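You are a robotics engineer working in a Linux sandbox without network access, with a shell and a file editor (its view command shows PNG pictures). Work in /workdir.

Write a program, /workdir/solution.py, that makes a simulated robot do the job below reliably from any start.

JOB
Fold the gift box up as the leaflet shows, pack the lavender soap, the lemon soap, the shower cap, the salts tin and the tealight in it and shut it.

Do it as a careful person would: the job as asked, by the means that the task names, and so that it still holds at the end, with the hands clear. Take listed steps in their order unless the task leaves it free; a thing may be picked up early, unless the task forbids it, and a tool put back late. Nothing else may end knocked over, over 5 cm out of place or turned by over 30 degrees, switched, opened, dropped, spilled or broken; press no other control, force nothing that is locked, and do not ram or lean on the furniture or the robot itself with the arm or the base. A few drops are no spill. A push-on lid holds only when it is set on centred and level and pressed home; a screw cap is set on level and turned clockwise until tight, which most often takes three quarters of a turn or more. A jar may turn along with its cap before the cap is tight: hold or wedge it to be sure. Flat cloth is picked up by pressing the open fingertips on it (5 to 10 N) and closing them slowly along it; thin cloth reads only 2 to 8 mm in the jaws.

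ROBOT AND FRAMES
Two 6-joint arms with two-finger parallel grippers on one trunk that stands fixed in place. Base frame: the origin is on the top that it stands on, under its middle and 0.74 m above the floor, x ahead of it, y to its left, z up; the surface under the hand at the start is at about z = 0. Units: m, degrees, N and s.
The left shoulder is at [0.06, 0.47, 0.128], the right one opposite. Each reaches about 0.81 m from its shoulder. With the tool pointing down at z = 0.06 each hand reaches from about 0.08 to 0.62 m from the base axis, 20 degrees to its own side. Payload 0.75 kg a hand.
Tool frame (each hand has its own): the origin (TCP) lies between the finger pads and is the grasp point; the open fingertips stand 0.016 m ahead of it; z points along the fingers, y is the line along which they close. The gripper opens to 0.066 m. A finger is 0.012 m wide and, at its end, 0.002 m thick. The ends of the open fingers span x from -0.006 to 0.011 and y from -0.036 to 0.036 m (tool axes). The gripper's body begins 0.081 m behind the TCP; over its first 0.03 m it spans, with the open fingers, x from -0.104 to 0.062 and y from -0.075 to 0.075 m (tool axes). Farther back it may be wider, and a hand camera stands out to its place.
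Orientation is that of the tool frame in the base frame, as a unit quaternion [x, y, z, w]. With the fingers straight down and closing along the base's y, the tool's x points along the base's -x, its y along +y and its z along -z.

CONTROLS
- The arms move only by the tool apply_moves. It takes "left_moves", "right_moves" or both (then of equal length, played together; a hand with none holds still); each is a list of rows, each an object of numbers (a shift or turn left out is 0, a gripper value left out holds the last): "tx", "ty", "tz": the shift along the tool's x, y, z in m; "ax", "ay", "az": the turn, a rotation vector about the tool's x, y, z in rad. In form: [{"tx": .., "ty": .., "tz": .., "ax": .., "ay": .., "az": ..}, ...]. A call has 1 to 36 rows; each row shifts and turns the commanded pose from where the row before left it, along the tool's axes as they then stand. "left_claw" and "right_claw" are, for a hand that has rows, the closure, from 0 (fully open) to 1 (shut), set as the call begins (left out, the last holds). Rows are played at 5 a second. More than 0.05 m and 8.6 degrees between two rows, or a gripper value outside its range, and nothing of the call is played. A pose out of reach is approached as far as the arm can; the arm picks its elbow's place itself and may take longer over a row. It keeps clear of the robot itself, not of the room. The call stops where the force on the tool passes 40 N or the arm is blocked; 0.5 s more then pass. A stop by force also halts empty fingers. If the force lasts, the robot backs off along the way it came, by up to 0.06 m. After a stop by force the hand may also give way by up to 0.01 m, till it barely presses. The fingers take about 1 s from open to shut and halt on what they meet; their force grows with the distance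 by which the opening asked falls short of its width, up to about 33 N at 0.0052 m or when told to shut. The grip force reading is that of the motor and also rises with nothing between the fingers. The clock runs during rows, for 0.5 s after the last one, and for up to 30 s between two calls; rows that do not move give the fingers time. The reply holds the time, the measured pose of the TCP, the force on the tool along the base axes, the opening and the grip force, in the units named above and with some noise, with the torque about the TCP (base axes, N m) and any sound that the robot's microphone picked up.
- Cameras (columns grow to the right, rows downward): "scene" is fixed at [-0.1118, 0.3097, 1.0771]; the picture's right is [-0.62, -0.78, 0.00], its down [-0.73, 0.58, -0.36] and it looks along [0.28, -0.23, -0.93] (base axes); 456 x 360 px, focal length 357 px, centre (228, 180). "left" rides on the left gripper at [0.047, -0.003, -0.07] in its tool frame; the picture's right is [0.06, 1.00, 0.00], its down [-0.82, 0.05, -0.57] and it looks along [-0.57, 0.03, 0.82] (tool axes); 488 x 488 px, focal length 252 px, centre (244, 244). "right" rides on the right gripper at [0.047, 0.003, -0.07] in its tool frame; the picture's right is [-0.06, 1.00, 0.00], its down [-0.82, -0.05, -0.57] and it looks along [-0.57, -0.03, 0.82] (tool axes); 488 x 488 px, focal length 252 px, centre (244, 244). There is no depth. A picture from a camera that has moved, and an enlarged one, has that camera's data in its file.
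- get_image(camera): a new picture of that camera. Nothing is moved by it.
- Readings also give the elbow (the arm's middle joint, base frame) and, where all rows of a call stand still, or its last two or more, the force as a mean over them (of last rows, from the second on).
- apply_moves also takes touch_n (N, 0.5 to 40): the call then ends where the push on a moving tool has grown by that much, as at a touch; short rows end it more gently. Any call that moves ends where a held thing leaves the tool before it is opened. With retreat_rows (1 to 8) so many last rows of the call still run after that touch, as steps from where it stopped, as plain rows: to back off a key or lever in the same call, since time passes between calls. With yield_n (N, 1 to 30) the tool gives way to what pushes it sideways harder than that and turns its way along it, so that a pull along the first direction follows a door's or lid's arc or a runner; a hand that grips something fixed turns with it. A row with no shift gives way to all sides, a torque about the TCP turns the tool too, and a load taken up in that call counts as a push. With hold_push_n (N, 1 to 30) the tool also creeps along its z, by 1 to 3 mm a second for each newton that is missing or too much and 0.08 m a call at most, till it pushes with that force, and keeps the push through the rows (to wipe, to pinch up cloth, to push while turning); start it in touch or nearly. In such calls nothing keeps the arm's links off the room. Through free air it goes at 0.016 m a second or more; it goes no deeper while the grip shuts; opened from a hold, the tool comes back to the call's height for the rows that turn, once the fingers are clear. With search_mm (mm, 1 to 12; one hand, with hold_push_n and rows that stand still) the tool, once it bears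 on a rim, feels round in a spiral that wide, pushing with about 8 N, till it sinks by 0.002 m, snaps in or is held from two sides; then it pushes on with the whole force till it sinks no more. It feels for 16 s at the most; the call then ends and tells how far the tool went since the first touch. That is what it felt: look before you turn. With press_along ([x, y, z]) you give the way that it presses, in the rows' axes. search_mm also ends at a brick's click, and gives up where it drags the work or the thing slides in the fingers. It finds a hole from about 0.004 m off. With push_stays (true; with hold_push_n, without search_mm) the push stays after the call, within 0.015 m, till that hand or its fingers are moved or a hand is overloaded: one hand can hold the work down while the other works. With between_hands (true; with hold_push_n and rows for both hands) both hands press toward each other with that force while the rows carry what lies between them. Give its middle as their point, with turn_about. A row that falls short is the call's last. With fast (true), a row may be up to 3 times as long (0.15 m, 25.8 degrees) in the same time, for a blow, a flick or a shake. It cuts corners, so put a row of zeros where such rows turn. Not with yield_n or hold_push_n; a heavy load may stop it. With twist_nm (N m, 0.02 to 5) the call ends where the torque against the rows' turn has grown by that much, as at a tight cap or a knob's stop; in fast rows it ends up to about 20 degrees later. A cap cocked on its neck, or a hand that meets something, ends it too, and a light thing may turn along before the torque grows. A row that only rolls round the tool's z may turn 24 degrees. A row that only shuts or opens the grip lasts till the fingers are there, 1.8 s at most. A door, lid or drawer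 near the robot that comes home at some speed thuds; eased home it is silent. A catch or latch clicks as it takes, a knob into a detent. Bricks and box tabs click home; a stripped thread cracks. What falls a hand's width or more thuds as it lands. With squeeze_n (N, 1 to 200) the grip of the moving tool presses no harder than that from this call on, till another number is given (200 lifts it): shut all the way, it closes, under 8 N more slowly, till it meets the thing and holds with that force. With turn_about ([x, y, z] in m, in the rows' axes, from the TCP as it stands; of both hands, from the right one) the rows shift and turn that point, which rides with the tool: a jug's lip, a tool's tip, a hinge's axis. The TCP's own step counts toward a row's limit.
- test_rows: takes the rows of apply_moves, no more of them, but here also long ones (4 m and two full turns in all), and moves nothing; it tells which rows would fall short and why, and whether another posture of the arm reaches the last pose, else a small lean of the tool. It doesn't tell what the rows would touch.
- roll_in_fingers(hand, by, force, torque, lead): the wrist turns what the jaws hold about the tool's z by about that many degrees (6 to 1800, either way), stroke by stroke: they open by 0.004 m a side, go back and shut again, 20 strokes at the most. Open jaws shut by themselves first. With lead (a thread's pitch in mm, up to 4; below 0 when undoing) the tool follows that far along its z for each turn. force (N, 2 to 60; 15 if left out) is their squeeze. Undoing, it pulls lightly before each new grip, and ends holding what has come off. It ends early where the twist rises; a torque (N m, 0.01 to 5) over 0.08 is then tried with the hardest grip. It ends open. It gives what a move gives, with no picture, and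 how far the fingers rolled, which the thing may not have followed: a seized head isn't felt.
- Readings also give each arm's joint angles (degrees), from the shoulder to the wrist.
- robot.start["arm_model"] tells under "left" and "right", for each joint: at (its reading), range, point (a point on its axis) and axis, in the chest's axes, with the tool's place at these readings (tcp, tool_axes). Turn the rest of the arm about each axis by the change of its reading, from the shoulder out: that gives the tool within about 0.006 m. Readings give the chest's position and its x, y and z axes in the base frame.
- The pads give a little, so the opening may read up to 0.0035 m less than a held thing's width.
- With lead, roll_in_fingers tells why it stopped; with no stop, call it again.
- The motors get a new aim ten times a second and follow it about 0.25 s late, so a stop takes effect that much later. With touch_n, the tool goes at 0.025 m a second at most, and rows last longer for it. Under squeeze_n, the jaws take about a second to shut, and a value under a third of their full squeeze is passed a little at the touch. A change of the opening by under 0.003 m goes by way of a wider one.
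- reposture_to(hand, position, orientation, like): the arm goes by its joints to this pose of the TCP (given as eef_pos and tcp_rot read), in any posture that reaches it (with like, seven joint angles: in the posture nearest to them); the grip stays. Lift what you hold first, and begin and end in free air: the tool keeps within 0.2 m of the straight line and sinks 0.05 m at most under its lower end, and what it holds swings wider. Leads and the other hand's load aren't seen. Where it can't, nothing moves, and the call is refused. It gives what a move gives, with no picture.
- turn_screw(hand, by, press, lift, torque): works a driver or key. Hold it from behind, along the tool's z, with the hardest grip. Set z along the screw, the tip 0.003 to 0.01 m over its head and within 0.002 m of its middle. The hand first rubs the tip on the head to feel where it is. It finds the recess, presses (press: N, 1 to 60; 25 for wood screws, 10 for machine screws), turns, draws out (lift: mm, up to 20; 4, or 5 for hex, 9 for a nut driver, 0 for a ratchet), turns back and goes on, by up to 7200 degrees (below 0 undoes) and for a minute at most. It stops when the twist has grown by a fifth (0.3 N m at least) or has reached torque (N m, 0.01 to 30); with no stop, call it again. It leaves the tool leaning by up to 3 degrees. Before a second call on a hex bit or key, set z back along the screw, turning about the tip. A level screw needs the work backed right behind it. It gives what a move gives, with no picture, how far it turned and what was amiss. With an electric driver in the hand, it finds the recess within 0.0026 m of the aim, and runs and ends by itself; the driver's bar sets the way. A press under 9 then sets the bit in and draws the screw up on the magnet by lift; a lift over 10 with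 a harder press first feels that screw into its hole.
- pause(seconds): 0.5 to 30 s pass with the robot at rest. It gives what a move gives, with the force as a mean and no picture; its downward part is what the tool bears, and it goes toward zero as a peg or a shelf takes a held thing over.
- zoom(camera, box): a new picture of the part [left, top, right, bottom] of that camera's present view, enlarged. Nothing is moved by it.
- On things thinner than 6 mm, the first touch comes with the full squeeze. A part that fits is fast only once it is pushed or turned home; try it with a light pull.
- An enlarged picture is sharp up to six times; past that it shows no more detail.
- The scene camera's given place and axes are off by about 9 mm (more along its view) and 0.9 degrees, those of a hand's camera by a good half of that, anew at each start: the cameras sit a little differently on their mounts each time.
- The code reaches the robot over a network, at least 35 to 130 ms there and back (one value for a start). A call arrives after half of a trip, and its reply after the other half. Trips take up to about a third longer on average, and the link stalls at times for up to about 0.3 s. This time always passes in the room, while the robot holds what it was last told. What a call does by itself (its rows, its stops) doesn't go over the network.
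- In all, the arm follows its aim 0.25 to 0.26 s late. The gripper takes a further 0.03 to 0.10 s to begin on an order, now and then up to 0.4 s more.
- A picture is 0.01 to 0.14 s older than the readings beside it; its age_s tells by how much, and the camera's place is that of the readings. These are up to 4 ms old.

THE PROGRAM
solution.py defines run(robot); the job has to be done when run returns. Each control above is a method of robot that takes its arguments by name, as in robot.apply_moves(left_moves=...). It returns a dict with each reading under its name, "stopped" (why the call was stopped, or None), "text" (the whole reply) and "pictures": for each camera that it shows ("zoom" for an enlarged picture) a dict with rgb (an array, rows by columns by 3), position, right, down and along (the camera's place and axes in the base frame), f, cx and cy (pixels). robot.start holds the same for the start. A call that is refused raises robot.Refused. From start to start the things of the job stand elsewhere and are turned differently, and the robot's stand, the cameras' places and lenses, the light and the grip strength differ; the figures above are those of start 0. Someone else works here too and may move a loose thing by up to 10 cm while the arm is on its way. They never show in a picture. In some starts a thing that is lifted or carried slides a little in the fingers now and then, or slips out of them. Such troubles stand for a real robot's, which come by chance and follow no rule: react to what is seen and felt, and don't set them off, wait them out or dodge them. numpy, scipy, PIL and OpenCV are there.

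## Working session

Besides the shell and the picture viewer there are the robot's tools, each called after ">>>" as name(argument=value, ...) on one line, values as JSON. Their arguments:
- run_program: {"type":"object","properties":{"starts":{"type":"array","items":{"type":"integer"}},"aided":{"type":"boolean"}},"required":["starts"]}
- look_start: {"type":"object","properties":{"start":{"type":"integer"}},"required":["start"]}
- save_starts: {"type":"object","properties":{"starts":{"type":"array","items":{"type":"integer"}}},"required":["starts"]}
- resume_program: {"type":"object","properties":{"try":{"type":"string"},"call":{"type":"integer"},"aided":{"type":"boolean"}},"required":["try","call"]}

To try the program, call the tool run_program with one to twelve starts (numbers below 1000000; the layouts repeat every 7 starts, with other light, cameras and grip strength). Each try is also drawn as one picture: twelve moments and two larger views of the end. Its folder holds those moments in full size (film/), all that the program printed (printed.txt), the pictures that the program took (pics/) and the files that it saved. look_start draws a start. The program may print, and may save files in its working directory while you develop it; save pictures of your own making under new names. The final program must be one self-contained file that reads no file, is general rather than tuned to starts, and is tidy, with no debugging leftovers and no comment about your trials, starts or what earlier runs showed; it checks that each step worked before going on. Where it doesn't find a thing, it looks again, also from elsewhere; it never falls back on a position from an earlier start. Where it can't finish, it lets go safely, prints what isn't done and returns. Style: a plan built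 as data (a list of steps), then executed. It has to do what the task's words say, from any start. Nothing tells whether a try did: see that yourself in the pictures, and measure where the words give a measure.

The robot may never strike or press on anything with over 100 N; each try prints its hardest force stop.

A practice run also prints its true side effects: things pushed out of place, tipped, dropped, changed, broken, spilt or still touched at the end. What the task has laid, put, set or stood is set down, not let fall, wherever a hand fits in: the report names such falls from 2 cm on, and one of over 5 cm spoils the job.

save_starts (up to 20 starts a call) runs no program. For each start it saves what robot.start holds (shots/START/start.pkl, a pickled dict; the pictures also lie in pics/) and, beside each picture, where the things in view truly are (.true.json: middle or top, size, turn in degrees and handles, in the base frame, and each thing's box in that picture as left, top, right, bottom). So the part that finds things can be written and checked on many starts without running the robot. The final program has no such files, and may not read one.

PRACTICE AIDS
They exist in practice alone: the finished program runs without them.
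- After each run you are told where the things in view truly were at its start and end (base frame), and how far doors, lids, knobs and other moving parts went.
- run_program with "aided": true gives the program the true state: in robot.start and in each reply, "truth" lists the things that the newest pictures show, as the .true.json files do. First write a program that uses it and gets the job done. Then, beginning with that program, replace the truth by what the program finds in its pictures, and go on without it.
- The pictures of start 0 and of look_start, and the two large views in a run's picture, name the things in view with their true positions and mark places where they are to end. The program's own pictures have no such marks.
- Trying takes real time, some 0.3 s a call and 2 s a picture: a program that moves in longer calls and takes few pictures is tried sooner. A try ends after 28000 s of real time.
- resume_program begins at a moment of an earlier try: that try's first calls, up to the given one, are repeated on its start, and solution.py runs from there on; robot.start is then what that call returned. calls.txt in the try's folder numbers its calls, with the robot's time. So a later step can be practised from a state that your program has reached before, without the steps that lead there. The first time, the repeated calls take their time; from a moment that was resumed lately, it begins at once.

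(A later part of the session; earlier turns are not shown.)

```bash
cd /workdir; cat src/plan.py; cat src/dev.py | head -120
```

```text
# ---------------------------------------------------------------- the plan
class Fold:
    """Work on a crease: how far it is bent and for how many seconds, and where folds (or their sums) must come to rest."""

    def __init__(self, name, job, action, top, dwell, rest):
        self.name, self.job, self.action, self.top, self.dwell, self.rest = name, job, action, top, dwell, rest
        self.hinges = ",".join(rest).split(",")

    def done(self, cell):
        return cell.doubt(self.name) < SURE and all(
            low < sum(cell.angles[name] for name in names.split(",")) < high for names, (low, high) in self.rest.items())

    def check(self, cell, upset):
        """Measure the outcome; a bad one, or one after a mishap, is measured afresh."""
        if upset or not self.done(cell):
            cell.expect(**{name: (cell.angles[name], 6 if name == "top" else 12) for name in self.hinges})
        cell.measure(self.name)


class Load:
    """An item that has to be packed."""

    def __init__(self, name):
        self.name, self.job, self.action = name, Packing, pack

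    def inside(self, cell):
        return cell.items[self.name].pose is not None and cell.holds(cell.items[self.name])

    def done(self, cell):
        """It leaves room for the lid's wings and flap and for the other items; after three tries any place inside will do."""
        item = cell.items[self.name]
        if not self.inside(cell) or item.packings > 2:
            return self.inside(cell)
        rim = apply(np.linalg.inv(cell.box) @ item.pose, item.rim)
        return (np.abs(rim[:, :2] - (0, 0.006)) < (0.085, 0.08)).all() and all(
            gap(item.balls, other.balls_at(cell.box @ other.slot)) > -0.002 for other in cell.placed() if not cell.holds(other))

    def check(self, cell, upset):
        if all(map(cell.holds, cell.placed())):
            cell.take_stock()


def any_order(cell, parts):
    return {part: part.job(cell, part) for part in parts if not part.done(cell)}


def strays_first(cell, parts):
    """What lies amiss in the box goes first, and the last part waits for all the others."""
    left = [part for part in parts if not part.done(cell)]
    return any_order(cell, [part for part in left if part.inside(cell)] or [part for part in left if part is not parts[-1]] or left)


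def in_turn(cell, parts):
    """Only the part that follows the last one done."""
    left = list(itertools.takewhile(lambda part: not part.done(cell), parts[::-1]))[::-1]
    return {part: Series(*[later.job(cell, later) for later in left]) for part in left[:1]}


def each(names, job, action, top, dwell, rest):
    return [Fold(name, job, action, top, dwell, {name: rest}) for name in names]


def lid_edges(slack):
    return (each(["wing+", "wing-"], flap_job, fold_flap, 159, 7, (86 - slack, 110 + slack))
            + each(["flap"], flap_job, fold_flap, 115, 4, (55 - 3 * slack, 85 + 3 * slack)))


# A step may lock folds at given angles, or begin by measuring its folds afresh.
Step = collections.namedtuple("Step", "title order parts locks afresh", defaults=({}, False))
WALLS = {"front": 89.5, "top": 80.6, "inner": 98.5, "side+": 90, "side-": 90, "front ear+": 89.6, "front ear-": 89.6}
PLAN = [
    Step("fold both sides up", any_order, each(["side+", "side-"], flap_job, fold_flap, 150, 11, (86.5, 101))),
    Step("turn the four ears in", any_order,
         each(["front ear+", "front ear-"], ear_job, tuck_ear, 152, 3, (70, 98))
         + each(["back ear+", "back ear-"], ear_job, tuck_ear, 165, 6, (70, 96))),
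    Step("stand the front wall up and roll it over", in_turn, [
        Fold("front", stand_job, stand_front, None, 4, {"front": (35, 110), "top,inner": (44, 220)}),
        Fold("front", roll_job, roll_front, None, 0, {"front": (82, 100), "top,inner": (160, 200)})], WALLS),
    Step("fold the lid's wings and flap up", any_order, lid_edges(0)),
    Step("pack the five items", strays_first, [Load(row[0]) for row in ITEMS]),
    Step("see that wings and flap still stand", any_order, lid_edges(2), afresh=True),
    Step("raise the back wall and shut the lid", in_turn, [
        Fold("back", back_job, crease_back, 60, 3, {"back,lid": (12, 200)}),
        Fold("lid", raise_job, raise_lid, 60, 4, {"back": (RAISED, 100), "lid": (22, 100)}),
        Fold("lid", tuck_job, tuck_lid, 112, 8, {"back": (82, 95), "back,lid": (176, 200)})]),
]
RETRIES = 14


def finished(cell, step):
    return all(part.done(cell) for part in (step.parts[-1:] if step.order is in_turn else step.parts))


def perform(cell, step):
    """Do the parts of a step, till each is seen to be done."""
    if step.afresh:
        cell.expect(**{part.name: (cell.angles[part.name], 8) for part in step.parts})
        with contextlib.suppress(Trouble):
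            cell.measure(*[part.name for part in step.parts])
    tries = len(step.parts) + RETRIES
    while not finished(cell, step):
        if not tries:
            raise Trouble("it did not work in %d more tries" % RETRIES)
        tries -= 1
        part, upset = None, False
        try:
            cell.review()
            part, hands = stage(cell, step)
            part.action(hands, part)
        except Trouble as trouble:
            print("%s: %s" % (step.title, trouble))
            upset = True
            cell.caution *= 1 if isinstance(trouble, Short) else 0.5
            cell.back_off()
        if part:
            with contextlib.suppress(Trouble):
                part.check(cell, upset)
        cell.caution, cell.setbacks = (0.0, 0) if part and part.done(cell) else (cell.caution, cell.setbacks + 1)
    cell.lock(step.locks)


def run(robot):
    cell, left = Cell(robot), list(PLAN)
    try:
        cell.survey()
        while left:
            perform(cell, left[0])
            left.pop(0)
        print("The box is folded, packed and shut.")
    except (Trouble, robot.Refused) as trouble:
        print("Stopped (%s). Not done: %s." % (trouble, "; ".join(step.title for step in left)))
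    with contextlib.suppress(Trouble, robot.Refused):
        cell.back_off()
        cell.rest()


import pickle, time, json, os, traceback
np.set_printoptions(precision=4,suppress=True,linewidth=160)
def say(*a):
    with open('log.txt','a') as f: f.write(' '.join(map(str,a))+'\n')
print=lambda *a,_p=print:(_p(*a),say('!!!',*a))
def r1(v,k=1000,d=1): return ' '.join('%g'%x for x in np.round(np.atleast_1d(v)*k,d)+0)
class Counter:
    def __init__(s,robot,n=0): s.r=robot; s.n=n; s.start=robot.start; s.Refused=robot.Refused; s.truth={}; s.pics=0; s.fresh={}
    def __getattr__(s,k):
        def f(**kw):
            out=getattr(s.r,k)(**kw); s.n+=1
            if k=='get_image':
                s.fresh={x['name']:x for x in out.get('truth') or []}; s.truth.update(s.fresh)
                pickle.dump((kw['camera'],out['pictures'][kw['camera']],s.fresh),open('pic%d.pkl'%s.n,'wb'))
            return out
        return f
def hinge_truth(T):
    seen={}
    for k,x in T.items():
        if k.startswith('gift box ') and 'now' in x:
            k=k[9:].replace('lid ','').replace('wall top','top').replace(' wall','')
            seen[k[6:]+'+' if k.startswith('right') else k[5:]+'-' if k.startswith('left') else k]=x['now']
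    return seen
Base=Cell
def load(robot,run,n):
    c=Cell(robot); d=pickle.load(open('/workdir/runs/%s/st%d.pkl'%(run,n),'rb')); c.__dict__.update(d); c.robot.n=n
    c.ground,c.free=pickle.load(open('/workdir/runs/%s/ground.pkl'%run,'rb')); c.ground=Ground(*c.ground); c.keep()
    c.belief=Belief.__new__(Belief); c.belief.former=np.zeros(59); c.belief.locked=np.zeros(59,bool); c.belief.__dict__.update(d['belief'])
    for k in ('arms','items'):
        cls=Arm if k=='arms' else Item
        for name,v in d[k].items(): o=cls.__new__(cls); o.sag=0.0; o.__dict__.update(v); getattr(c,k)[name]=o
    return c
_G=Ground.__init__
def _g(s,table,height): _G(s,table,height); s.maps=(table,height)
Ground.__init__=_g
class Cell(Base):
    def __init__(s,robot): Base.__init__(s,Counter(robot)); s.t0=time.time()
    def keep(s): pickle.dump((s.ground.maps,s.free),open('ground.pkl','wb'))
    def save(s,tag=''):
        d=dict(arms={h:a.__dict__ for h,a in s.arms.items()},items={h:a.__dict__ for h,a in s.items.items()},belief=s.belief.__dict__,box=s.box,angles=s.angles,clicks=s.clicks)
        pickle.dump(d,open('st%d.pkl'%s.robot.n,'wb'))
    def survey(s):
        Base.survey(s); s.keep(); s.save(); say('SURVEY',s.robot.n,'cpu%.0f'%time.process_time(),s.boxerr(),*[s.itemerr(i) for i in s.items.values()])
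    def boxerr(s):
        t=s.robot.fresh.get('gift box'); out='box %s %.0f'%(r1(s.box[:2,3],d=0),yaw_of(s.box))
        if t: out+=' e(%s %.1f)'%(r1(s.box[:2,3]-t['centre'][:2],d=0),(yaw_of(s.box)-t['yaw']+180)%360-180)+(' TILT %s'%t['tilt'] if t.get('tilt',0)>1.5 else '')
        return out
    def itemerr(s,i):
        t=s.robot.truth.get(i.name)
        if i.pose is None or not t: return i.name[:3]+('?' if i.pose is None else '')
        return '%s(%s %.0f)'%(i.name[:3],r1(i.pose[:3,3]+i.size[2]/2*Z-t['centre'],d=0),0 if i.round else (yaw_of(i.pose)-t['yaw']+90)%180-90)
    def play(s,paths,push=None,*a,**k):
        q0={h:s.arms[h].q for h in paths}
        try: Base.play(s,paths,push,*a,**k)
        finally:
            for h in paths:
                A=s.arms[h]; T=A.pose; B=s.box[:3,:3].T
                say(' ',s.robot.n,h[0],'t%.0f'%s.reply['t'],'at',r1(apply(np.linalg.inv(s.box),apply(T,TIP*Z)),d=0),'err',r1(B@(T-paths[h][-1])[:3,3]),'F',r1(B@A.force,1,0),'w%.1f'%(A.width*1000),'s%.0f'%(A.sag*1000) if A.sag else '',s.reply['stopped'] or '','CLICK'*s.reply['text'].count('click'),'THUD'*s.reply['text'].count('thud'),s.reply['text'][s.reply['text'].find('out of reach')-40:][:200] if 'out of reach' in s.reply['text'] else '')
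                if not A.push.any() and not s.reply['stopped']:
                    with open('track.txt','a') as f: f.write(json.dumps([h,s.robot.n,A.q.tolist(),A.goal.tolist(),ik(h,A.command).tolist(),A.bias.tolist(),q0[h].tolist(),ik(h,paths[h][max(-2,-len(paths[h]))]).tolist(),A.offset.tolist(),len(paths[h]),float(T[2,3])])+'\n')
            s.save()
    def wait(s,t): Base.wait(s,t); s.save()
    def look(s,cam,seek=False):
        old=dict(s.angles); t=time.process_time(); n=s.robot.n; s.save(); v=Base.look(s,cam,seek); T=hinge_truth(s.robot.fresh)
        say(' *',s.robot.n,cam,'x%d'%(s.robot.n-n),'%.2f'%LAST[0],s.boxerr(),*['%s=%.0f~%.0f(%s)'%(k,a,s.doubt(k),T.get(k,'')) for k,a in s.angles.items() if abs(a-old.get(k,0))>3 or abs(a-T.get(k,a))>5],'%.0fs'%(time.process_time()-t))
        s.save(); return v
    def sees(s,item,view,*spread):
        ok=Base.sees(s,item,view,*spread); say(' * sees',ok,'%.2f'%LAST[1],s.itemerr(item)); return ok
    def search(s,item):
        say('SEARCH',item.name,s.itemerr(item)); Base.search(s,item); say('  found %.2f'%LAST[1],s.itemerr(item))
    def peek(s,name): say('PEEK',name); Base.peek(s,name)
    def slid(s,box): say('SLIDE to',r1(box[:2,3],d=0),round(yaw_of(box))); Base.slid(s,box)
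LAST=[0,0]
def _wrap(owner,name,after):
    f=owner[name] if isinstance(owner,dict) else getattr(owner,name)
    def g(*a,**k):
        out=f(*a,**k); after(out,*a); return out
    owner.__setitem__(name,g) if isinstance(owner,dict) else setattr(owner,name,g)
_wrap(Belief,'after',lambda o,*a:LAST.__setitem__(0,o[2]/(o[3]+5)))
_wrap(globals(),'fit_item',lambda o,*a:LAST.__setitem__(1,o[1]))
_wrap(globals(),'seek_item',lambda o,v,i,*a:say('  seek',i.name,*['(%s) %.2f'%(r1(T[:2,3],d=0),q) for T,q in o]))
_wrap(globals(),'stage',lambda o,c,j:say('PART',o[0].name,o[0].action.__name__,c.robot.n,'t%.0f'%c.reply['t'],'real%.0f'%(time.time()-c.t0),getattr(o[1],'hand',''),c.boxerr()))
_wrap(globals(),'choose_grasp',lambda o,c,i,*a:say('GRASP',i.name,o[0],'to',r1(o[3][:2,3],d=0)))
_pull=pull
def pull(c,i,*a): say('PULL',i.name,r1(i.pose[:2,3],d=0)); _pull(c,i,*a); say('  pulled',r1(i.pose[:2,3],d=0))
_wrap(Fold,'check',lambda o,f,c,u:say('RESULT',f.name,'%.1f~%.1f'%(c.angles[f.name],c.doubt(f.name)),hinge_truth(c.robot.truth).get(f.name),*['%s=%.0f(%s)'%(k,c.angles[k],hinge_truth(c.robot.truth).get(k)) for k in f.hinges if k!=f.name],'OK' if f.done(c) else 'NOT DONE'))
_perform=perform
def perform(c,step): say('STEP',step.title,c.robot.n); c.save(); _perform(c,step)
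_run=run
def run(robot):
    try: _run(robot)
    except Exception as e: say(traceback.format_exc()); print('CRASH',repr(e))
def resume(robot,run,n,first,last=99):
    c=load(robot,run,n)
    try:
        for step in PLAN[first:last]: perform(c,step)
    except Exception as e: say(traceback.format_exc()); print('CRASH',repr(e))
_shoot=Cell.shoot
def shoot(s,cam):
    v=_shoot(s,cam); pickle.dump((v.screens,v.width),open('scr%d.pkl'%s.robot.n,'wb')); return v
Cell.shoot=shoot
_init=Cell.__init__
def init(s,robot): pickle.dump(robot.start,open('start.pkl','wb')); _init(s,robot)
Cell.__init__=init
class Enough(BaseException): pass
CAP=[1100,99]
_review=Cell.review
def review(s):
    if s.robot.n>CAP[0] or open('log.txt').read().count('!!!')>=CAP[1]: raise Enough
    _review(s)
Cell.review=review
_run2=run
def run(robot):
    try: _run2(robot)
    except Enough: print('DEV CAP')
```

```bash
cd /workdir; sed -n 812,935p runs/094_start54/log.txt | cut -c1-220
```

```text
PART back crease_back 673 t1379 real2294 right box 194 13 145 e(4 0 -0.6)
  674 l t1381 at 34 -25 32 err 1 -0.6 0.1 F 2 -1 0 w0.0     
  675 l t1382 at 34 -25 21 err 0.6 -0.3 -1.5 F 2 -1 9 w0.0 s-0    
  676 l t1383 at 34 -25 22 err 0.7 -0.4 -1.5 F -3 3 14 w0.0 s-0    
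  677 r t1386 at -96 206 30 err 1.2 0.6 -0.2 F 0 0 0 w26.2     
  678 r t1387 at -97 206 30 err 0.3 0.1 0.1 F -1 2 2 w2.1     
  679 r t1390 at -98 125 115 err -0.4 1.1 -1 F -1 6 -9 w2.2     
  679 l t1390 at 34 -26 21 err 0.3 -1.1 -1.6 F 1 -1 17 w0.0 s-0    
  681 r t1396 at -97 182 77 err 0.4 -1.2 1 F 0 -2 -3 w2.2     
  682 r t1398 at -97 184 76 err 0.6 0.7 0.1 F -2 2 -1 w26.1     
  683 r t1400 at -96 171 137 err 1.8 0.2 1.1 F 0 -2 -1 w26.1     
 * 684 right x1 0.94 box 194 15 146 e(4 1 -0.4) wing-=92~1(89.9) 1s
RESULT back 20.2~3.2 20.7 lid=-0(-1.0) OK
 * 685 scene x1 0.86 box 194 14 145 e(4 0 -0.6) 0s
  686 l t1404 at 33 -25 56 err -0.3 0 -1.7 F 0 0 -1 w0.0 s-0    
  687 r t1410 at 34 347 123 err -0.7 -0.1 -1.3 F 1 0 0 w0.0     
  688 l t1412 at -40 -32 58 err -0.2 -2 -0.1 F 4 -2 0 w0.0     
 * 689 right x1 0.79 box 191 14 145 e(1 0 -0.6) wing+=94~3(69.6) 0s
PART lid raise_lid 689 t1412 real2354 right box 191 14 145 e(1 0 -0.6)
  690 l t1414 at -40 -30 32 err 0.6 -0.1 0 F -1 1 2 w0.0     
  691 l t1416 at -38 -31 20 err 1.8 -1 -3.4 F 3 -1 4 w0.0 s-0    
  692 l t1417 at -38 -31 20 err 1.9 -1.5 -3.4 F -2 3 7 w0.0 s-0    
  693 r t1420 at 35 300 68 err 0.3 -0.4 1.2 F -1 1 -2 w0.0     
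  693 l t1420 at -39 -32 20 err 1 -1.6 -3.6 F 0 0 15 w0.0 s-0    
  694 r t1424 at 36 65 189 err 1 1 3.3 F -2 3 0 w0.0     
  695 l t1426 at 33 -113 66 err -1.6 -1.6 -3.5 F -3 0 -1 w0.0 s-0    
  696 l t1428 at 34 -113 67 err -0.8 -1.4 -2.6 F 0 0 -1 w65.6 s-0    
 * 697 left x1 0.90 box 191 13 146 e(0 0 -0.3) lid=20~10(13.7) wing+=94~3(69.7) 0s
  698 l t1430 at 33 -114 68 err -0.6 -1.1 -2.2 F 1 0 -1 w0.1 s-0    
  699 l t1432 at 33 -103 33 err -1.8 -2.5 -2 F 1 0 0 w0.1 s-0    
  700 r t1435 at 43 -7 153 err 7.1 0.4 39.3 F -4 17 19 w0.0     
  702 r t1444 at 34 244 166 err -0.5 0.3 0 F 3 -2 0 w0.0     
  703 l t1446 at 34 -114 67 err -1.2 -2.5 -3 F -3 -1 -1 w0.1 s-0    
  704 l t1447 at 33 -113 68 err -1.5 -1.6 -1.7 F -3 1 -1 w65.4 s-0    
 * 705 left x1 0.90 box 195 12 144 e(0 0 -0.0) lid=33~10(20.7) wing+=94~3(69.8) 0s
  706 l t1450 at 42 -112 68 err -0.9 -2.1 -1.9 F -2 0 -1 w0.0 s-0    
PEEK lid
  707 l t1454 at 183 -437 265 err -0.1 -3.3 3 F -2 -1 0 w0.0     
  708 r t1456 at 0 146 277 err -0.7 1.2 2.9 F -1 2 -2 w66.0     
 * 709 right x1 0.90 box 196 13 144 e(1 1 -0.1) back=42~1(44.2) lid=23~1(20.7) wing+=94~3(69.8) back ear-=95~1(96.9) 1s
RESULT lid 23.4~1.4 20.7 back=42(44.2) OK
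 * 710 scene x1 0.94 box 200 12 144 e(5 0 -0.1) wing+=94~3(69.8) 0s
  711 r t1463 at 4 239 98 err 0.6 -1.1 -0.4 F 1 0 0 w66.0     
  712 l t1469 at -2 -112 71 err -1.5 -3.1 -0.6 F -3 0 1 w0.0     
 * 713 right x1 0.89 box 199 11 144 e(4 -1 0.4) back=39~2(44.2) wing+=94~3(69.8) 0s
PART lid tuck_lid 713 t1469 real2438 right box 199 11 144 e(4 -1 0.4)
  714 l t1471 at -1 -99 39 err -0.8 -1 1.9 F 1 0 0 w0.0     
  715 r t1476 at 12 70 71 err 9 0.6 12.8 F -2 14 12 w65.8     
  716 l t1478 at 0 -139 137 err 0.2 -2.1 -0.4 F 2 0 -2 w0.0     
  717 l t1480 at 1 -138 136 err 1 -0.8 -0.5 F 4 0 -1 w66.0     
 * 718 left x1 0.94 box 204 26 143 e(2 -3 -0.1) back=86~2(91.1) lid=45~2(40.1) back ear+=95~3(109.1) wing+=94~3(66.2) back ear-=95~3(109.1) 0s
  719 l t1482 at -4 -122 138 err -1.1 -1 0.5 F -1 0 1 w0.0     
  720 l t1484 at -1 -58 168 err -0.8 -1.9 -0.1 F 3 -1 0 w0.0     
  721 l t1486 at 0 -48 151 err 0.2 -0.2 1.7 F -2 -3 2 w0.0     
  721 r t1486 at 8 68 71 err 4.8 -1.1 14.9 F -3 6 9 w65.8     
  722 r t1488 at 9 63 70 err 5.9 -5.7 13.4 F -2 9 20 w65.8 s-12    
  723 l t1491 at 1 -78 61 err 1.1 0.8 1 F 1 2 1 w0.0     
  723 r t1491 at 12 53 66 err 8.3 -14.1 37.9 F -4 7 31 w65.9 s-12    
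  724 l t1493 at 1 -93 70 err 0.9 -1.5 0.2 F -1 1 -2 w0.0     
  724 r t1493 at 12 51 63 err 8.1 -16 39.3 F -7 12 31 w65.9 s-12    
  725 l t1494 at 0 -93 96 err 0.2 -35.7 -16.1 F -2 0 0 w0.0  stopped in row 3 (right hand): the force on the tool passed its limit at 55 N (the readings are from after the stop); the commanded pose is now the measured on
!!! raise the back wall and shut the lid: stopped in row 3 (right hand): the force on the tool passed its limit at 55 N (the readings are from after the stop); the commanded pose is now the measured one
  727 l t1496 at -4 -96 172 err -4 -3.5 6.5 F -2 0 -1 w0.0     
  729 r t1499 at 14 52 125 err 1 0.7 -8 F 1 0 -1 w65.7 s-12    
PEEK lid
  730 l t1504 at 190 -416 264 err 1.3 -3.5 2.2 F -1 -1 -1 w0.0     
  731 r t1508 at -58 72 208 err 1.5 0.6 2.6 F 0 -1 0 w65.8     
 * 733 right x2 0.82 box 206 31 142 e(-20 -32 -0.7) back=104~1(67.9) lid=-4~1(30.5) flap=61~1(47.6) wing+=94~3(69.1) 5s
RESULT lid -4.2~1.4 30.5 back=104(67.9) back=104(67.9) NOT DONE
 * 734 scene x1 0.58 box 227 57 142 e(1 -6 -1.4) back=104~15(67.8) lid=-4~15(30.5) flap=61~3(47.6) wing+=94~3(69.1) 1s
PEEK back
  735 r t1517 at 34 119 177 err 0.8 1 5.2 F -1 1 -1 w65.8     
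 * 736 right x1 0.92 box 227 54 143 e(1 -9 -0.1) back=75~2(67.7) lid=23~2(30.5) flap=56~2(47.7) wing+=94~3(69.1) 1s
  737 l t1523 at 51 -58 43 err -3.8 1.7 4.8 F -1 1 1 w0.0     
 * 738 left x1 0.84 box 227 60 143 e(1 -3 -0.3) back=73~2(67.7) lid=25~2(30.5) flap=55~2(47.7) wing+=94~3(69.2) 0s
  739 l t1525 at 53 -58 14 err -1.6 2.2 1.6 F 1 -1 0 w0.0     
  740 l t1527 at 54 -58 4 err -0.7 1.5 0.5 F 1 -1 3 w0.0 s-2    
  741 l t1528 at 55 -59 2 err -0.1 0.9 -0.8 F -2 1 14 w0.0 s-2    
SLIDE to 212 25 143
  742 l t1532 at 53 -47 3 err -0.4 7.3 -0.2 F 4 -5 10 w0.0 s-2    
 * 743 scene x1 0.87 box 224 38 143 e(2 2 -0.9) lid=25~2(31.9) flap=55~2(47.8) wing+=94~3(69.2) 0s
  744 l t1534 at 54 -40 38 err -2 2.6 0.2 F -1 0 -1 w0.0 s-2    
 * 745 left x1 0.69 box 223 35 144 e(1 -1 -0.3) lid=25~2(31.9) flap=55~2(47.8) wing+=94~3(69.2) 0s
  746 r t1538 at 4 187 118 err 0.6 0.4 -1.1 F 0 1 -1 w65.8     
  747 l t1541 at 0 -107 75 err -0.1 1.9 3 F -1 0 1 w0.0     
 * 749 right x2 0.93 box 226 35 144 e(4 -1 -0.4) back=40~8(35.4) lid=14~8(19.7) flap=55~2(62.0) wing+=94~3(69.2) 3s
!!! raise the back wall and shut the lid: the box has moved
  751 l t1546 at 1 -107 143 err -1.3 -1 0.7 F -4 -1 0 w0.0     
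 * 752 scene x1 0.94 box 226 35 144 e(4 -1 -0.4) back=37~8(35.4) lid=18~8(19.7) flap=55~3(62.0) wing+=94~3(69.2) 1s
PEEK back
  753 l t1552 at 199 -398 258 err 2 -3.8 -4.3 F -1 -1 0 w0.0     
  754 r t1560 at -1 112 175 err -1.6 -0.7 6.8 F 0 2 0 w65.8     
 * 755 right x1 0.94 box 225 35 144 e(3 -1 -0.3) back=32~2(35.4) lid=24~3(19.7) wing+=94~3(69.2) 1s
  757 r t1571 at -364 360 254 err -3.5 -1.7 -8.2 F -2 0 0 w65.8     
  758 l t1577 at -3 6 49 err -2.2 6 8.1 F 4 -2 -1 w0.0     
 * 760 left x2 0.89 box 226 36 144 e(4 0 -0.3) 0s
  761 l t1578 at -2 2 18 err -1.4 2.1 3.1 F 0 1 1 w0.0     
  762 l t1580 at -1 2 5 err -0.4 1.6 -0.8 F 0 0 10 w0.0 s-3    
  763 l t1581 at 0 2 5 err -0.4 1.5 -0.8 F 0 0 10 w0.0 s-3    
SLIDE to 208 17 144
  764 l t1584 at 2 10 5 err 1.3 5.9 -0.4 F -1 -6 16 w0.0 s-3    
 * 765 scene x1 0.82 box 208 16 144 e(3 0 -0.8) 0s
  766 l t1586 at 0 2 41 err -0.6 2.2 -0.2 F 0 0 -1 w0.0 s-3    
 * 768 left x2 0.86 box 208 16 144 e(3 0 -0.9) 0s
  770 r t1596 at 34 280 203 err -0.7 1.7 -2.6 F 0 1 1 w0.1     
  771 l t1599 at -40 -28 60 err 0.4 1.8 2.1 F 1 0 -1 w0.0     
 * 772 right x1 0.79 box 207 13 145 e(2 -3 -0.5) 0s
PART lid raise_lid 772 t1599 real2630 right box 207 13 145 e(2 -3 -0.5)
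  773 l t1601 at -40 -27 34 err -0.2 2.5 2.2 F 1 0 1 w0.0     
  774 l t1602 at -39 -28 20 err 1.3 1.8 -2.8 F 0 -1 5 w0.0 s-2    
  775 l t1604 at -39 -28 20 err 1.3 1.6 -2.9 F -1 2 10 w0.0 s-2    
  776 r t1606 at 36 230 151 err 0.5 -0.9 -0.4 F 2 -3 -1 w0.1     
  776 l t1606 at -38 -28 20 err 1.5 1.4 -3 F -2 1 14 w0.0 s-2    
  777 r t1611 at 52 140 64 err 16.3 98.1 -112.5 F 2 4 7 w12.8  stopped in row 21 (right hand): the force on the tool passed its limit at 43 N (the readings are from after the stop); the commanded pose is now the measured
!!! raise the back wall and shut the lid: stopped in row 21 (right hand): the force on the tool passed its limit at 43 N (the readings are from after the stop); the commanded pose is now the measured one
  779 l t1613 at -44 -39 89 err 0.8 0.5 -1.6 F -1 -1 -1 w0.0 s-2    
  781 r t1616 at 52 139 130 err -0.4 -0.8 -3.6 F 1 1 -3 w0.0     
PEEK lid
  782 l t1620 at 189 -429 260 err 1.2 -1.4 -2.4 F -1 0 1 w0.0     
  783 r t1623 at 1 266 226 err 0.9 -2.6 -3.5 F 2 -1 0 w65.8     
 * 784 right x1 0.70 box 219 25 140 e(-6 -9 1.5) back=14~1(16.0) lid=40~1(36.0) wing+=92~2(71.8) 1s
RESULT lid 40.1~1.2 36.0 back=14(16.0) NOT DONE
 * 785 scene x1 0.96 box 227 32 139 e(2 -2 -0.0) wing+=91~3(71.8) 0s
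  786 l t1630 at -1 6 48 err -0.6 5.8 7.1 F 2 -2 0 w0.0     
```

```bash
cd /workdir; cat src/ops.py
```

```text
# ---------------------------------------------------------------- folding
class Team:
    """One hand works on the card while the other pins it; poses and forces are given in the box frame."""

    def __init__(self, cell, hand, work, hold):
        self.cell, self.hand, self.holder, self.work, self.hold = cell, hand, OTHER[hand], work, hold

    def engage(self, width):
        cell, box = self.cell, self.cell.box
        cell.bring({self.hand: (box @ raised(self.work.keys[0], 0.035), width),
                    self.holder: (box @ raised(self.hold.keys[0], 0.035), 0)})
        cell.confirm(self.hand, box)

    def pin(self):
        self.cell.press({self.holder: self.cell.box @ self.hold.keys[0]})

    def lead(self, path, push=NONE, brace=None, claw=None, **limits):
        cell, R = self.cell, self.cell.box[:3, :3]
        paths, pushes = {self.hand: [cell.box @ T for T in path]}, {self.hand: R @ push}
        if brace is not None:
            paths[self.holder], pushes[self.holder] = [cell.arms[self.holder].aim], R @ brace - (12 + 1.5 * np.linalg.norm(brace)) * Z
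        cell.play(paths, pushes, None if claw is None else {self.hand: claw}, **limits)
        if brace is not None:
            cell.arms[self.holder].bear(-0.003)

    def guide(self, path, push=NONE, work=None):
        """Lead the helping hand, and with it the working one if that has a path too."""
        paths = {hand: [self.cell.box @ T for T in way] for hand, way in ((self.holder, path), (self.hand, work)) if way}
        self.cell.play(paths, {self.holder: self.cell.box[:3, :3] @ push})

    def place(self):
        return np.linalg.inv(self.cell.box) @ self.cell.arms[self.hand].pose

    def insist(self, goal, push=NONE):
        """Hold a pose against the card's resistance: what the soft arm falls short is added to its aim."""
        more = NONE
        for _ in range(2):
            short = (goal - self.place())[:3, 3]
            if np.linalg.norm(short) > 0.0025:
                more = unit(more + short) * min(np.linalg.norm(more + short), 0.012)
                self.lead([pose(more) @ goal] * 2, push)

    def touch(self, goal, deeper=0.0):
        """Set a fingertip lightly on the table."""
        self.cell.poise({self.hand: self.cell.box @ goal}, 0.006)
        self.lead([raised(goal, height) for height in (0.003, 0.001, 0)], -3 * Z)
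        self.cell.arms[self.hand].bear(-0.003, deeper)

    def sink(self):
        """Where the card holds the soft arm up, aim lower by that much, unless it resists hard."""
        arm = self.cell.arms[self.hand]
        for _ in range(2):
            if abs((arm.pose - arm.aim)[2, 3]) > 0.002 and np.linalg.norm(arm.force) < 14:
                arm.trim()
                self.cell.play({self.hand: [arm.aim] * 2})

    @contextlib.contextmanager
    def pinching(self, force):
        self.cell.jaws(self.hand, 0, squeeze_n=force)
        try:
            yield
        finally:
            self.cell.jaws(self.hand, NARROW)

    def look(self, **expected):
        self.cell.expect(**expected)
        self.cell.look(self.hand)

    def look_on(self, **expected):
        """Look with the helping hand, whose fingers open for that."""
        self.cell.expect(**expected)
        self.cell.jaws(self.holder, OPEN, 4)
        self.cell.look(self.holder)
        self.cell.jaws(self.holder, 0, 4)


def steps(step, *stops):
    """Values on the way through some stops, without the first, at most a step apart."""
    return [value for a, b in zip(stops, stops[1:])
            for value in np.linspace(a, b, int(np.abs(np.subtract(b, a)).sum() / step) + 2)[1:]]


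def meet_edge(team, lever, force, tilt):
    """Let the outer fingertip glide over the table up to a flap's cut edge; if it rides up on the card, press it down more."""
    arm, rim = team.cell.arms[team.hand], functools.partial(lever.rim, 0, tilt=tilt)
    weight = 2 + 3 * np.clip(digging(team.hand, arm.q, -team.cell.box[:3, :3] @ lever.out), 0, 0.7)
    for deeper in (0, 0.002, 0.004):
        team.lead([rim(0.008, 0.016)])
        team.touch(rim(0.008), deeper)
        away, low = (team.place()[:3, 3] - rim()[:3, 3]) @ lever.out, arm.pose[2, 3]
        team.lead([rim(share * away) for share in (1, 1, 0.75, 0.5, 0.25, 0)], -7 * lever.out - (weight + 1.5) * Z, 4 * lever.out)
        if arm.pose[2, 3] < low + 0.0018:
            break
    team.lead([rim()], -force * lever.out - weight * Z)


def nudge(team, lever, force, tilt):
    """Lift a flat flap a little by friction on its cut edge; its crease then keeps it just off the table."""
    arm, rim = team.cell.arms[team.hand], functools.partial(lever.rim, 0, tilt=tilt)
    meet_edge(team, lever, force, tilt)
    low = arm.pose[2, 3]
    for height in (0.003, 0.004, 0.005, 0.0065):
        team.lead([rim(0, height)], -force * lever.out)
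        if arm.pose[2, 3] - low > 0.002:
            break
    team.lead([rim(0, height)], -0.4 * force * lever.out)
    team.lead([rim(more, height) for more in (0.004, 0.011)])


def scuff(team, lever, hinges, top=40):
    """Open a flat flap so far that it stays open by enough for a fingertip to fit under it."""
    cell = team.cell
    for force, tilt in ((7, 5), (8, 7.5), (6, 6)):
        nudge(team, lever, force, tilt)
        meet_edge(team, lever, 10, tilt)
        team.lead([lever.rim(a, tilt=12) for a in top * vec(0.12, 0.3, 0.5, 0.75, 1, 1, 1, 1, 1)], -9 * lever.out)
        felt = cell.arms[team.hand].force @ cell.box[:3, :3] @ lever.out > 2.5 or close_to(team.place(), lever.rim(top, tilt=12), 0.006, 90)
        team.look(**{name: (felt * top / len(hinges), 20) for name in hinges})
        lifted = sum(cell.angles[name] for name in hinges) > 22
        team.lead([lever.rim(top, 0.012, tilt=12), lever.rim(25, 0.014)], brace=NONE)
        if lifted:
            return
    raise Trouble("the flap does not come up")


def bite(team, lever):
    """Get the outer fingertip under a flap that stands a little open."""
    team.lead([lever.rim(0, more, height) for more, height in ((0.011, 0.008), (0.007, 0.002), (0.002, 0.001), (-0.004, 0.001))],
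              -3 * lever.out, NONE, OPEN)


def fold_flap(team, fold):
    """Fold a flap over far enough that it springs back to where it is wanted."""
    cell, lever, name = team.cell, team.work.lever, fold.name
    top = fold.top + 6 * (45 < cell.angles[name] < fold.rest[name][0])
    team.pin()
    if cell.angles[name] < 45:
        if cell.angles[name] < 6:
            scuff(team, lever, [name])
        bite(team, lever)
        team.lead([lever.face(a, OPEN) for a in (13, 26, 39, 52, 65)], -3 * lever.out)
    else:
        team.lead([lever.face(a, OPEN) for a in (30, 42, 54, 65)], -2 * lever.out, NONE)
    if np.linalg.norm(cell.arms[team.hand].force) > 15 and not close_to(team.place(), lever.face(65, OPEN), 0.007, 90):
        team.lead([lever.face(a, OPEN) for a in (50, 35, 20)] + [lever.rim(25, 0.014)])
        raise Trouble("something holds the flap down")
    team.lead([lever.face(65, width) for width in np.linspace(OPEN, NARROW, 4)[1:]], -2 * lever.out, claw=NARROW)
    team.lead([lever.face(a) for a in np.linspace(65, top, 9)[1:]], -2 * lever.out)
    team.insist(lever.face(top), -2 * lever.out)
    cell.wait(fold.dwell)
    back = min(fold.rest[name][0] - 3, 80)
    team.lead([lever.face(a) for a in np.linspace(top, back, 6)[1:]] + [raised(lever.face(back - 10), 0.035)])
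    team.look(**{name: (np.mean(fold.rest[name]), 15)}, **{ear: (-20, 15) for ear in HINGES if PANELS[ear][0] == name})


def tuck_ear(team, fold):
    """Take an ear by its upper edge and turn it in far enough that it springs back to square."""
    cell, roll, name = team.cell, team.work.roll, fold.name
    start, side = cell.angles[name], cell.angles["side" + name[-1]]
    grip, taken, top = ear_pose(name, start, roll, side), max(start, EAR_START), fold.top if start < 90 else 70
    team.pin()
    team.lead(blend(team.place(), raised(grip, 0.035)) + [raised(grip, height) for height in (0.024, 0.012, 0)]
              + [ear_pose(name, a, roll, side) for a in steps(10, start, taken)])
    with team.pinching(200):
        if cell.arms[team.hand].width < 0.001:
            raise Trouble("the ear is not in the fingers")
        team.lead([ear_pose(name, a, roll) for a in steps(8, taken, top)])
        cell.wait(fold.dwell)
        team.lead([ear_pose(name, a, roll) for a in steps(8, top, 88)])
    team.lead([raised(ear_pose(name, 88, roll), height) for height in (0.02, 0.04)])
    team.look(**{name: (87, 12)})


def stand_front(team, fold):
    """Stand the front wall up, with the fingerpad for a ramp, and break the first crease of the wall top."""
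    cell, edge, wall = team.cell, team.work.lever, team.work.wall
    team.pin()
    if cell.angles["front"] < 25:
        scuff(team, edge, ["inner", "top"], 36)
        team.lead(wall.through(OPEN, (124, 16, 15), (120, 14, 25)))
        team.touch(*wall.through(OPEN, (120, 0, 25)))
        team.lead(wall.through(OPEN, (118, 0, 25), (113, 0, 25), (106, 0.5, 25)), -1.5 * wall.out - Z)
        team.lead(wall.through(OPEN, (103, 15, 25), (97, 28, 25), (88, 42, 25), (74, 55, 25)), -2 * wall.out)
    else:
        team.lead(wall.through(OPEN, (125, 90, 25), (118, 65, 25), (100, 48, 25), (86, 48, 25), (74, 55, 25)))
    team.lead(wall.through(OPEN, (55, 64, 24), (36, 72, 21), (18, 77, 18), (1, 78, 15)), -wall.out)
    path, push = wall.through(OPEN, (-7, 77, 15), (-14, 74, 15), (-20, 68, 15), (-23, 60, 15), (-24, 53, 15)), -3 * wall.out - 2 * Z
    team.lead(path, push, 3 * wall.out)
    team.insist(path[-1], push)
    cell.wait(fold.dwell)
    team.lead(wall.through(OPEN, (-20, 68, 15), (0, 80, 15), (30, 85, 15), (60, 105, 15), (95, 108, 20)), brace=NONE)
    team.look(front=(50, 15), top=(48, 6), inner=(8, 8))


def roll_front(team, fold):
    """With one finger outside the front wall, lead the inner wall over with the other, and pinch its tabs home."""
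    cell, wall = team.cell, team.work.wall
    team.pin()
    team.lead(wall.through(0.056, (115, 75, 32), (112, 50, 32), (100, 40, 32)))
    team.lead(wall.through(0.056, (85, 39, 32), (70, 38, 32), (56, 37, 32), (43, 35, 32)), brace=3 * wall.out)
    team.lead(wall.through(0.056, (32, 34, 32), (21, 33, 32), (11, 33, 32), (2, 33, 32)))
    team.lead(wall.through(0.046, (2, 37, 28), (2, 40, 25)), claw=0.046)
    team.lead(wall.through(0.04, (2, 41, 20), (2, 41, 12), (2, 41, 5)), claw=0.04)
    team.lead(wall.through(0.035, (2, 34, 0)), claw=0.035)
    if (cell.arms[team.hand].pose - cell.arms[team.hand].aim)[2, 3] > 0.015:
        raise Trouble("the inner wall does not go down")
    team.lead(wall.through(0.03, (2, 26, 0), (2, 18, 0), (2, 8, 0)), claw=0.03)
    team.lead(wall.through(0.018, (2, 8, 0)), claw=0.018)
    clicks = cell.clicks
    team.lead(wall.through(0, *[(-2, 8, 0)] * 4), claw=0, squeeze_n=200)
    for _ in range(6):
        if cell.clicks >= clicks + 2:
            break
        team.lead(wall.through(0, *[(-2, 8, tilt) for tilt in (4, 8, 4, 0, -4, -8, -4, 0) * 2]))
    team.lead(wall.through(0, *[(-2, 9, 0)] * 3), claw=NARROW)
    team.lead(wall.through(0, (-2, 30, 0), (-2, 55, 0), (-2, 80, 0)))
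    if cell.clicks > clicks:
        team.look(front=(89, 3), top=(81, 3), inner=(99, 3))
    else:
        team.look(front=(60, 18), top=(48, 6), inner=(70, 25))


def crease_back(team, fold):
    """Lift the lid by a wing, so that it is the back wall's crease that bends, and let it down again."""
    cell, way = team.cell, team.work.way
    start, top = (cell.angles["back"], cell.angles["lid"]), back_bend(cell, fold)
    end = 0.42 * vec(*top)
    team.pin()
    team.lead([raised(wing_pose(way, *start), height) for height in (0.035, 0.024, 0.012, 0)])
    with team.pinching(20):
        team.lead([wing_pose(way, *pair) for pair in steps(6.5, start, top)], brace=NONE)
        cell.wait(fold.dwell)
        team.lead([wing_pose(way, *pair) for pair in steps(7, top, end)])
    team.lead([pose(vec(0, -0.2, 1) * height) @ wing_pose(way, *end) for height in (0.02, 0.04, 0.06)])
    team.look(back=(0.8 * end[0], 10), lid=(end[1] + start[1] / 2, 3 + abs(start[1]) + end[1]))


def raise_lid(team, fold):
    """Swing back wall and lid over to set their creases; the other hand holds the box down, then keeps it from sliding."""
    cell, way, guard = team.cell, team.work.way, team.hold.way
    stops = raising(cell)

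    def swing(*pairs):
        return [lid_pose(way, *pair) for pair in steps(7, *pairs)]
    approach = (0.048, 0.02), (0.044, 0), (0.04, -0.018), (0.02, -0.018), (0.004, -0.016), (0, -0.008), (0, 0)
    team.pin()
    team.lead([pose((0, *shift)) @ lid_pose(way, *stops[0]) for shift in approach], brace=NONE)
    team.lead(swing(*stops))
    team.guide([pose((0, -0.025, 0.055)) @ team.hold.keys[0], raised(stop_pose(guard, 0.012), 0.035)])
    team.look_on(back=(85, 10), lid=(20, 10))
    if cell.angles["back"] < 65:
        raise Trouble("the back wall has not come up")
    team.guide([raised(stop_pose(guard, 0.012), 0.018), stop_pose(guard, 0.012), stop_pose(guard)])
    team.lead(swing(stops[-1][:2], (90, fold.top)))
    cell.wait(fold.dwell)
    team.lead(swing((90, fold.top), (36, 22)) + [pose((0, 0.02, 0.01)) @ lid_pose(way, 36, 22)])
    team.guide([stop_pose(guard, 0.012), raised(stop_pose(guard, 0.012), 0.035)])
    team.look_on(back=(46, 10), lid=(33, 10))


def steer_flap(team, start, top):
    """One hand brings the lid down and backs the box, while the other bends the flap in past the front wall."""
    cell, way, guard = team.cell, team.work.way, team.hold.way
    team.guide([raised(stop_pose(guard, 0.012), 0.018), stop_pose(guard, 0.012), stop_pose(guard)])
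    team.lead([pose(shift * Y) @ hook_pose(way, *start) for shift in (0.06, 0.045, 0.03, 0.015, 0)]
              + [hook_pose(way, *pair) for pair in steps(9, start, (90, 65))])
    team.sink()
    team.guide([stop_pose(guard, 0.035), raised(stop_pose(guard, 0.045), 0.045), raised(stop_pose(guard, 0.04), 0.1)])
    team.look_on(back=(89, 3), lid=(65, 6))
    lid, flap = cell.angles["lid"], cell.angles["flap"]

    def hooked(*angles):
        return [hook_pose(way, 90, a + 65 - lid) for a in angles]
    team.guide([flap_pose(guard, lid, flap, off) for off in (0.02, 0.01, 0.004, 0)])
    for pairs in steps(8, (lid, flap), (lid + 2, top)), steps(3, (lid + 2, top), (80, top)):
        team.guide([flap_pose(guard, *pair) for pair in pairs], 2 * Y, hooked(*[a for a, _ in pairs]))
        team.sink()
    cell.expect(lid=(80, 10))
    team.guide([pose((0, *shift)) @ flap_pose(guard, 80, top) for shift in ((-0.001, 0), (-0.005, 0.002), (-0.012, 0.01))],
               work=hooked(82, 84, 85))


def tuck_lid(team, fold):
    """Get the flap in behind the front wall, unless it is there already, and press the lid home."""
    cell, way, guard = team.cell, team.work.way, team.hold.way
    home = press_pose(guard, on_lid(guard, 90, 90, 0.15))
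    if cell.angles["lid"] < 78:
        steer_flap(team, (cell.angles["back"], cell.angles["lid"]), fold.top)
    else:
        team.lead([pose(shift * Y) @ hook_pose(way, 90, 82) for shift in (0.06, 0.045, 0.03, 0.015, 0)])
    team.guide([pose((0, -0.035, 0.05)) @ home, raised(home, 0.05)])
    team.guide([raised(home, height) for height in (0.035, 0.025, 0.015, 0.007, 0)], -(4 + 4 * min(cell.setbacks, 2)) * Z)
    team.lead([pose(vec(0, 0.6, 1) * height) @ hook_pose(way, 90, 87) for height in (0.01, 0.03, 0.06)])
    cell.wait(fold.dwell)
    team.guide([pose(vec(0, -0.8, 1) * height) @ home for height in (0.004, 0.02, 0.05, 0.09)])
    cell.jaws(team.holder, OPEN, 4)
    if cell.shows_contents(team.holder):
        cell.expect(back=(60, 10), lid=(52, 10), flap=(55, 20))
        raise Trouble("the lid has sprung open")
    team.look_on(back=(88, 3), lid=(92, 6), flap=(87, 3))
```

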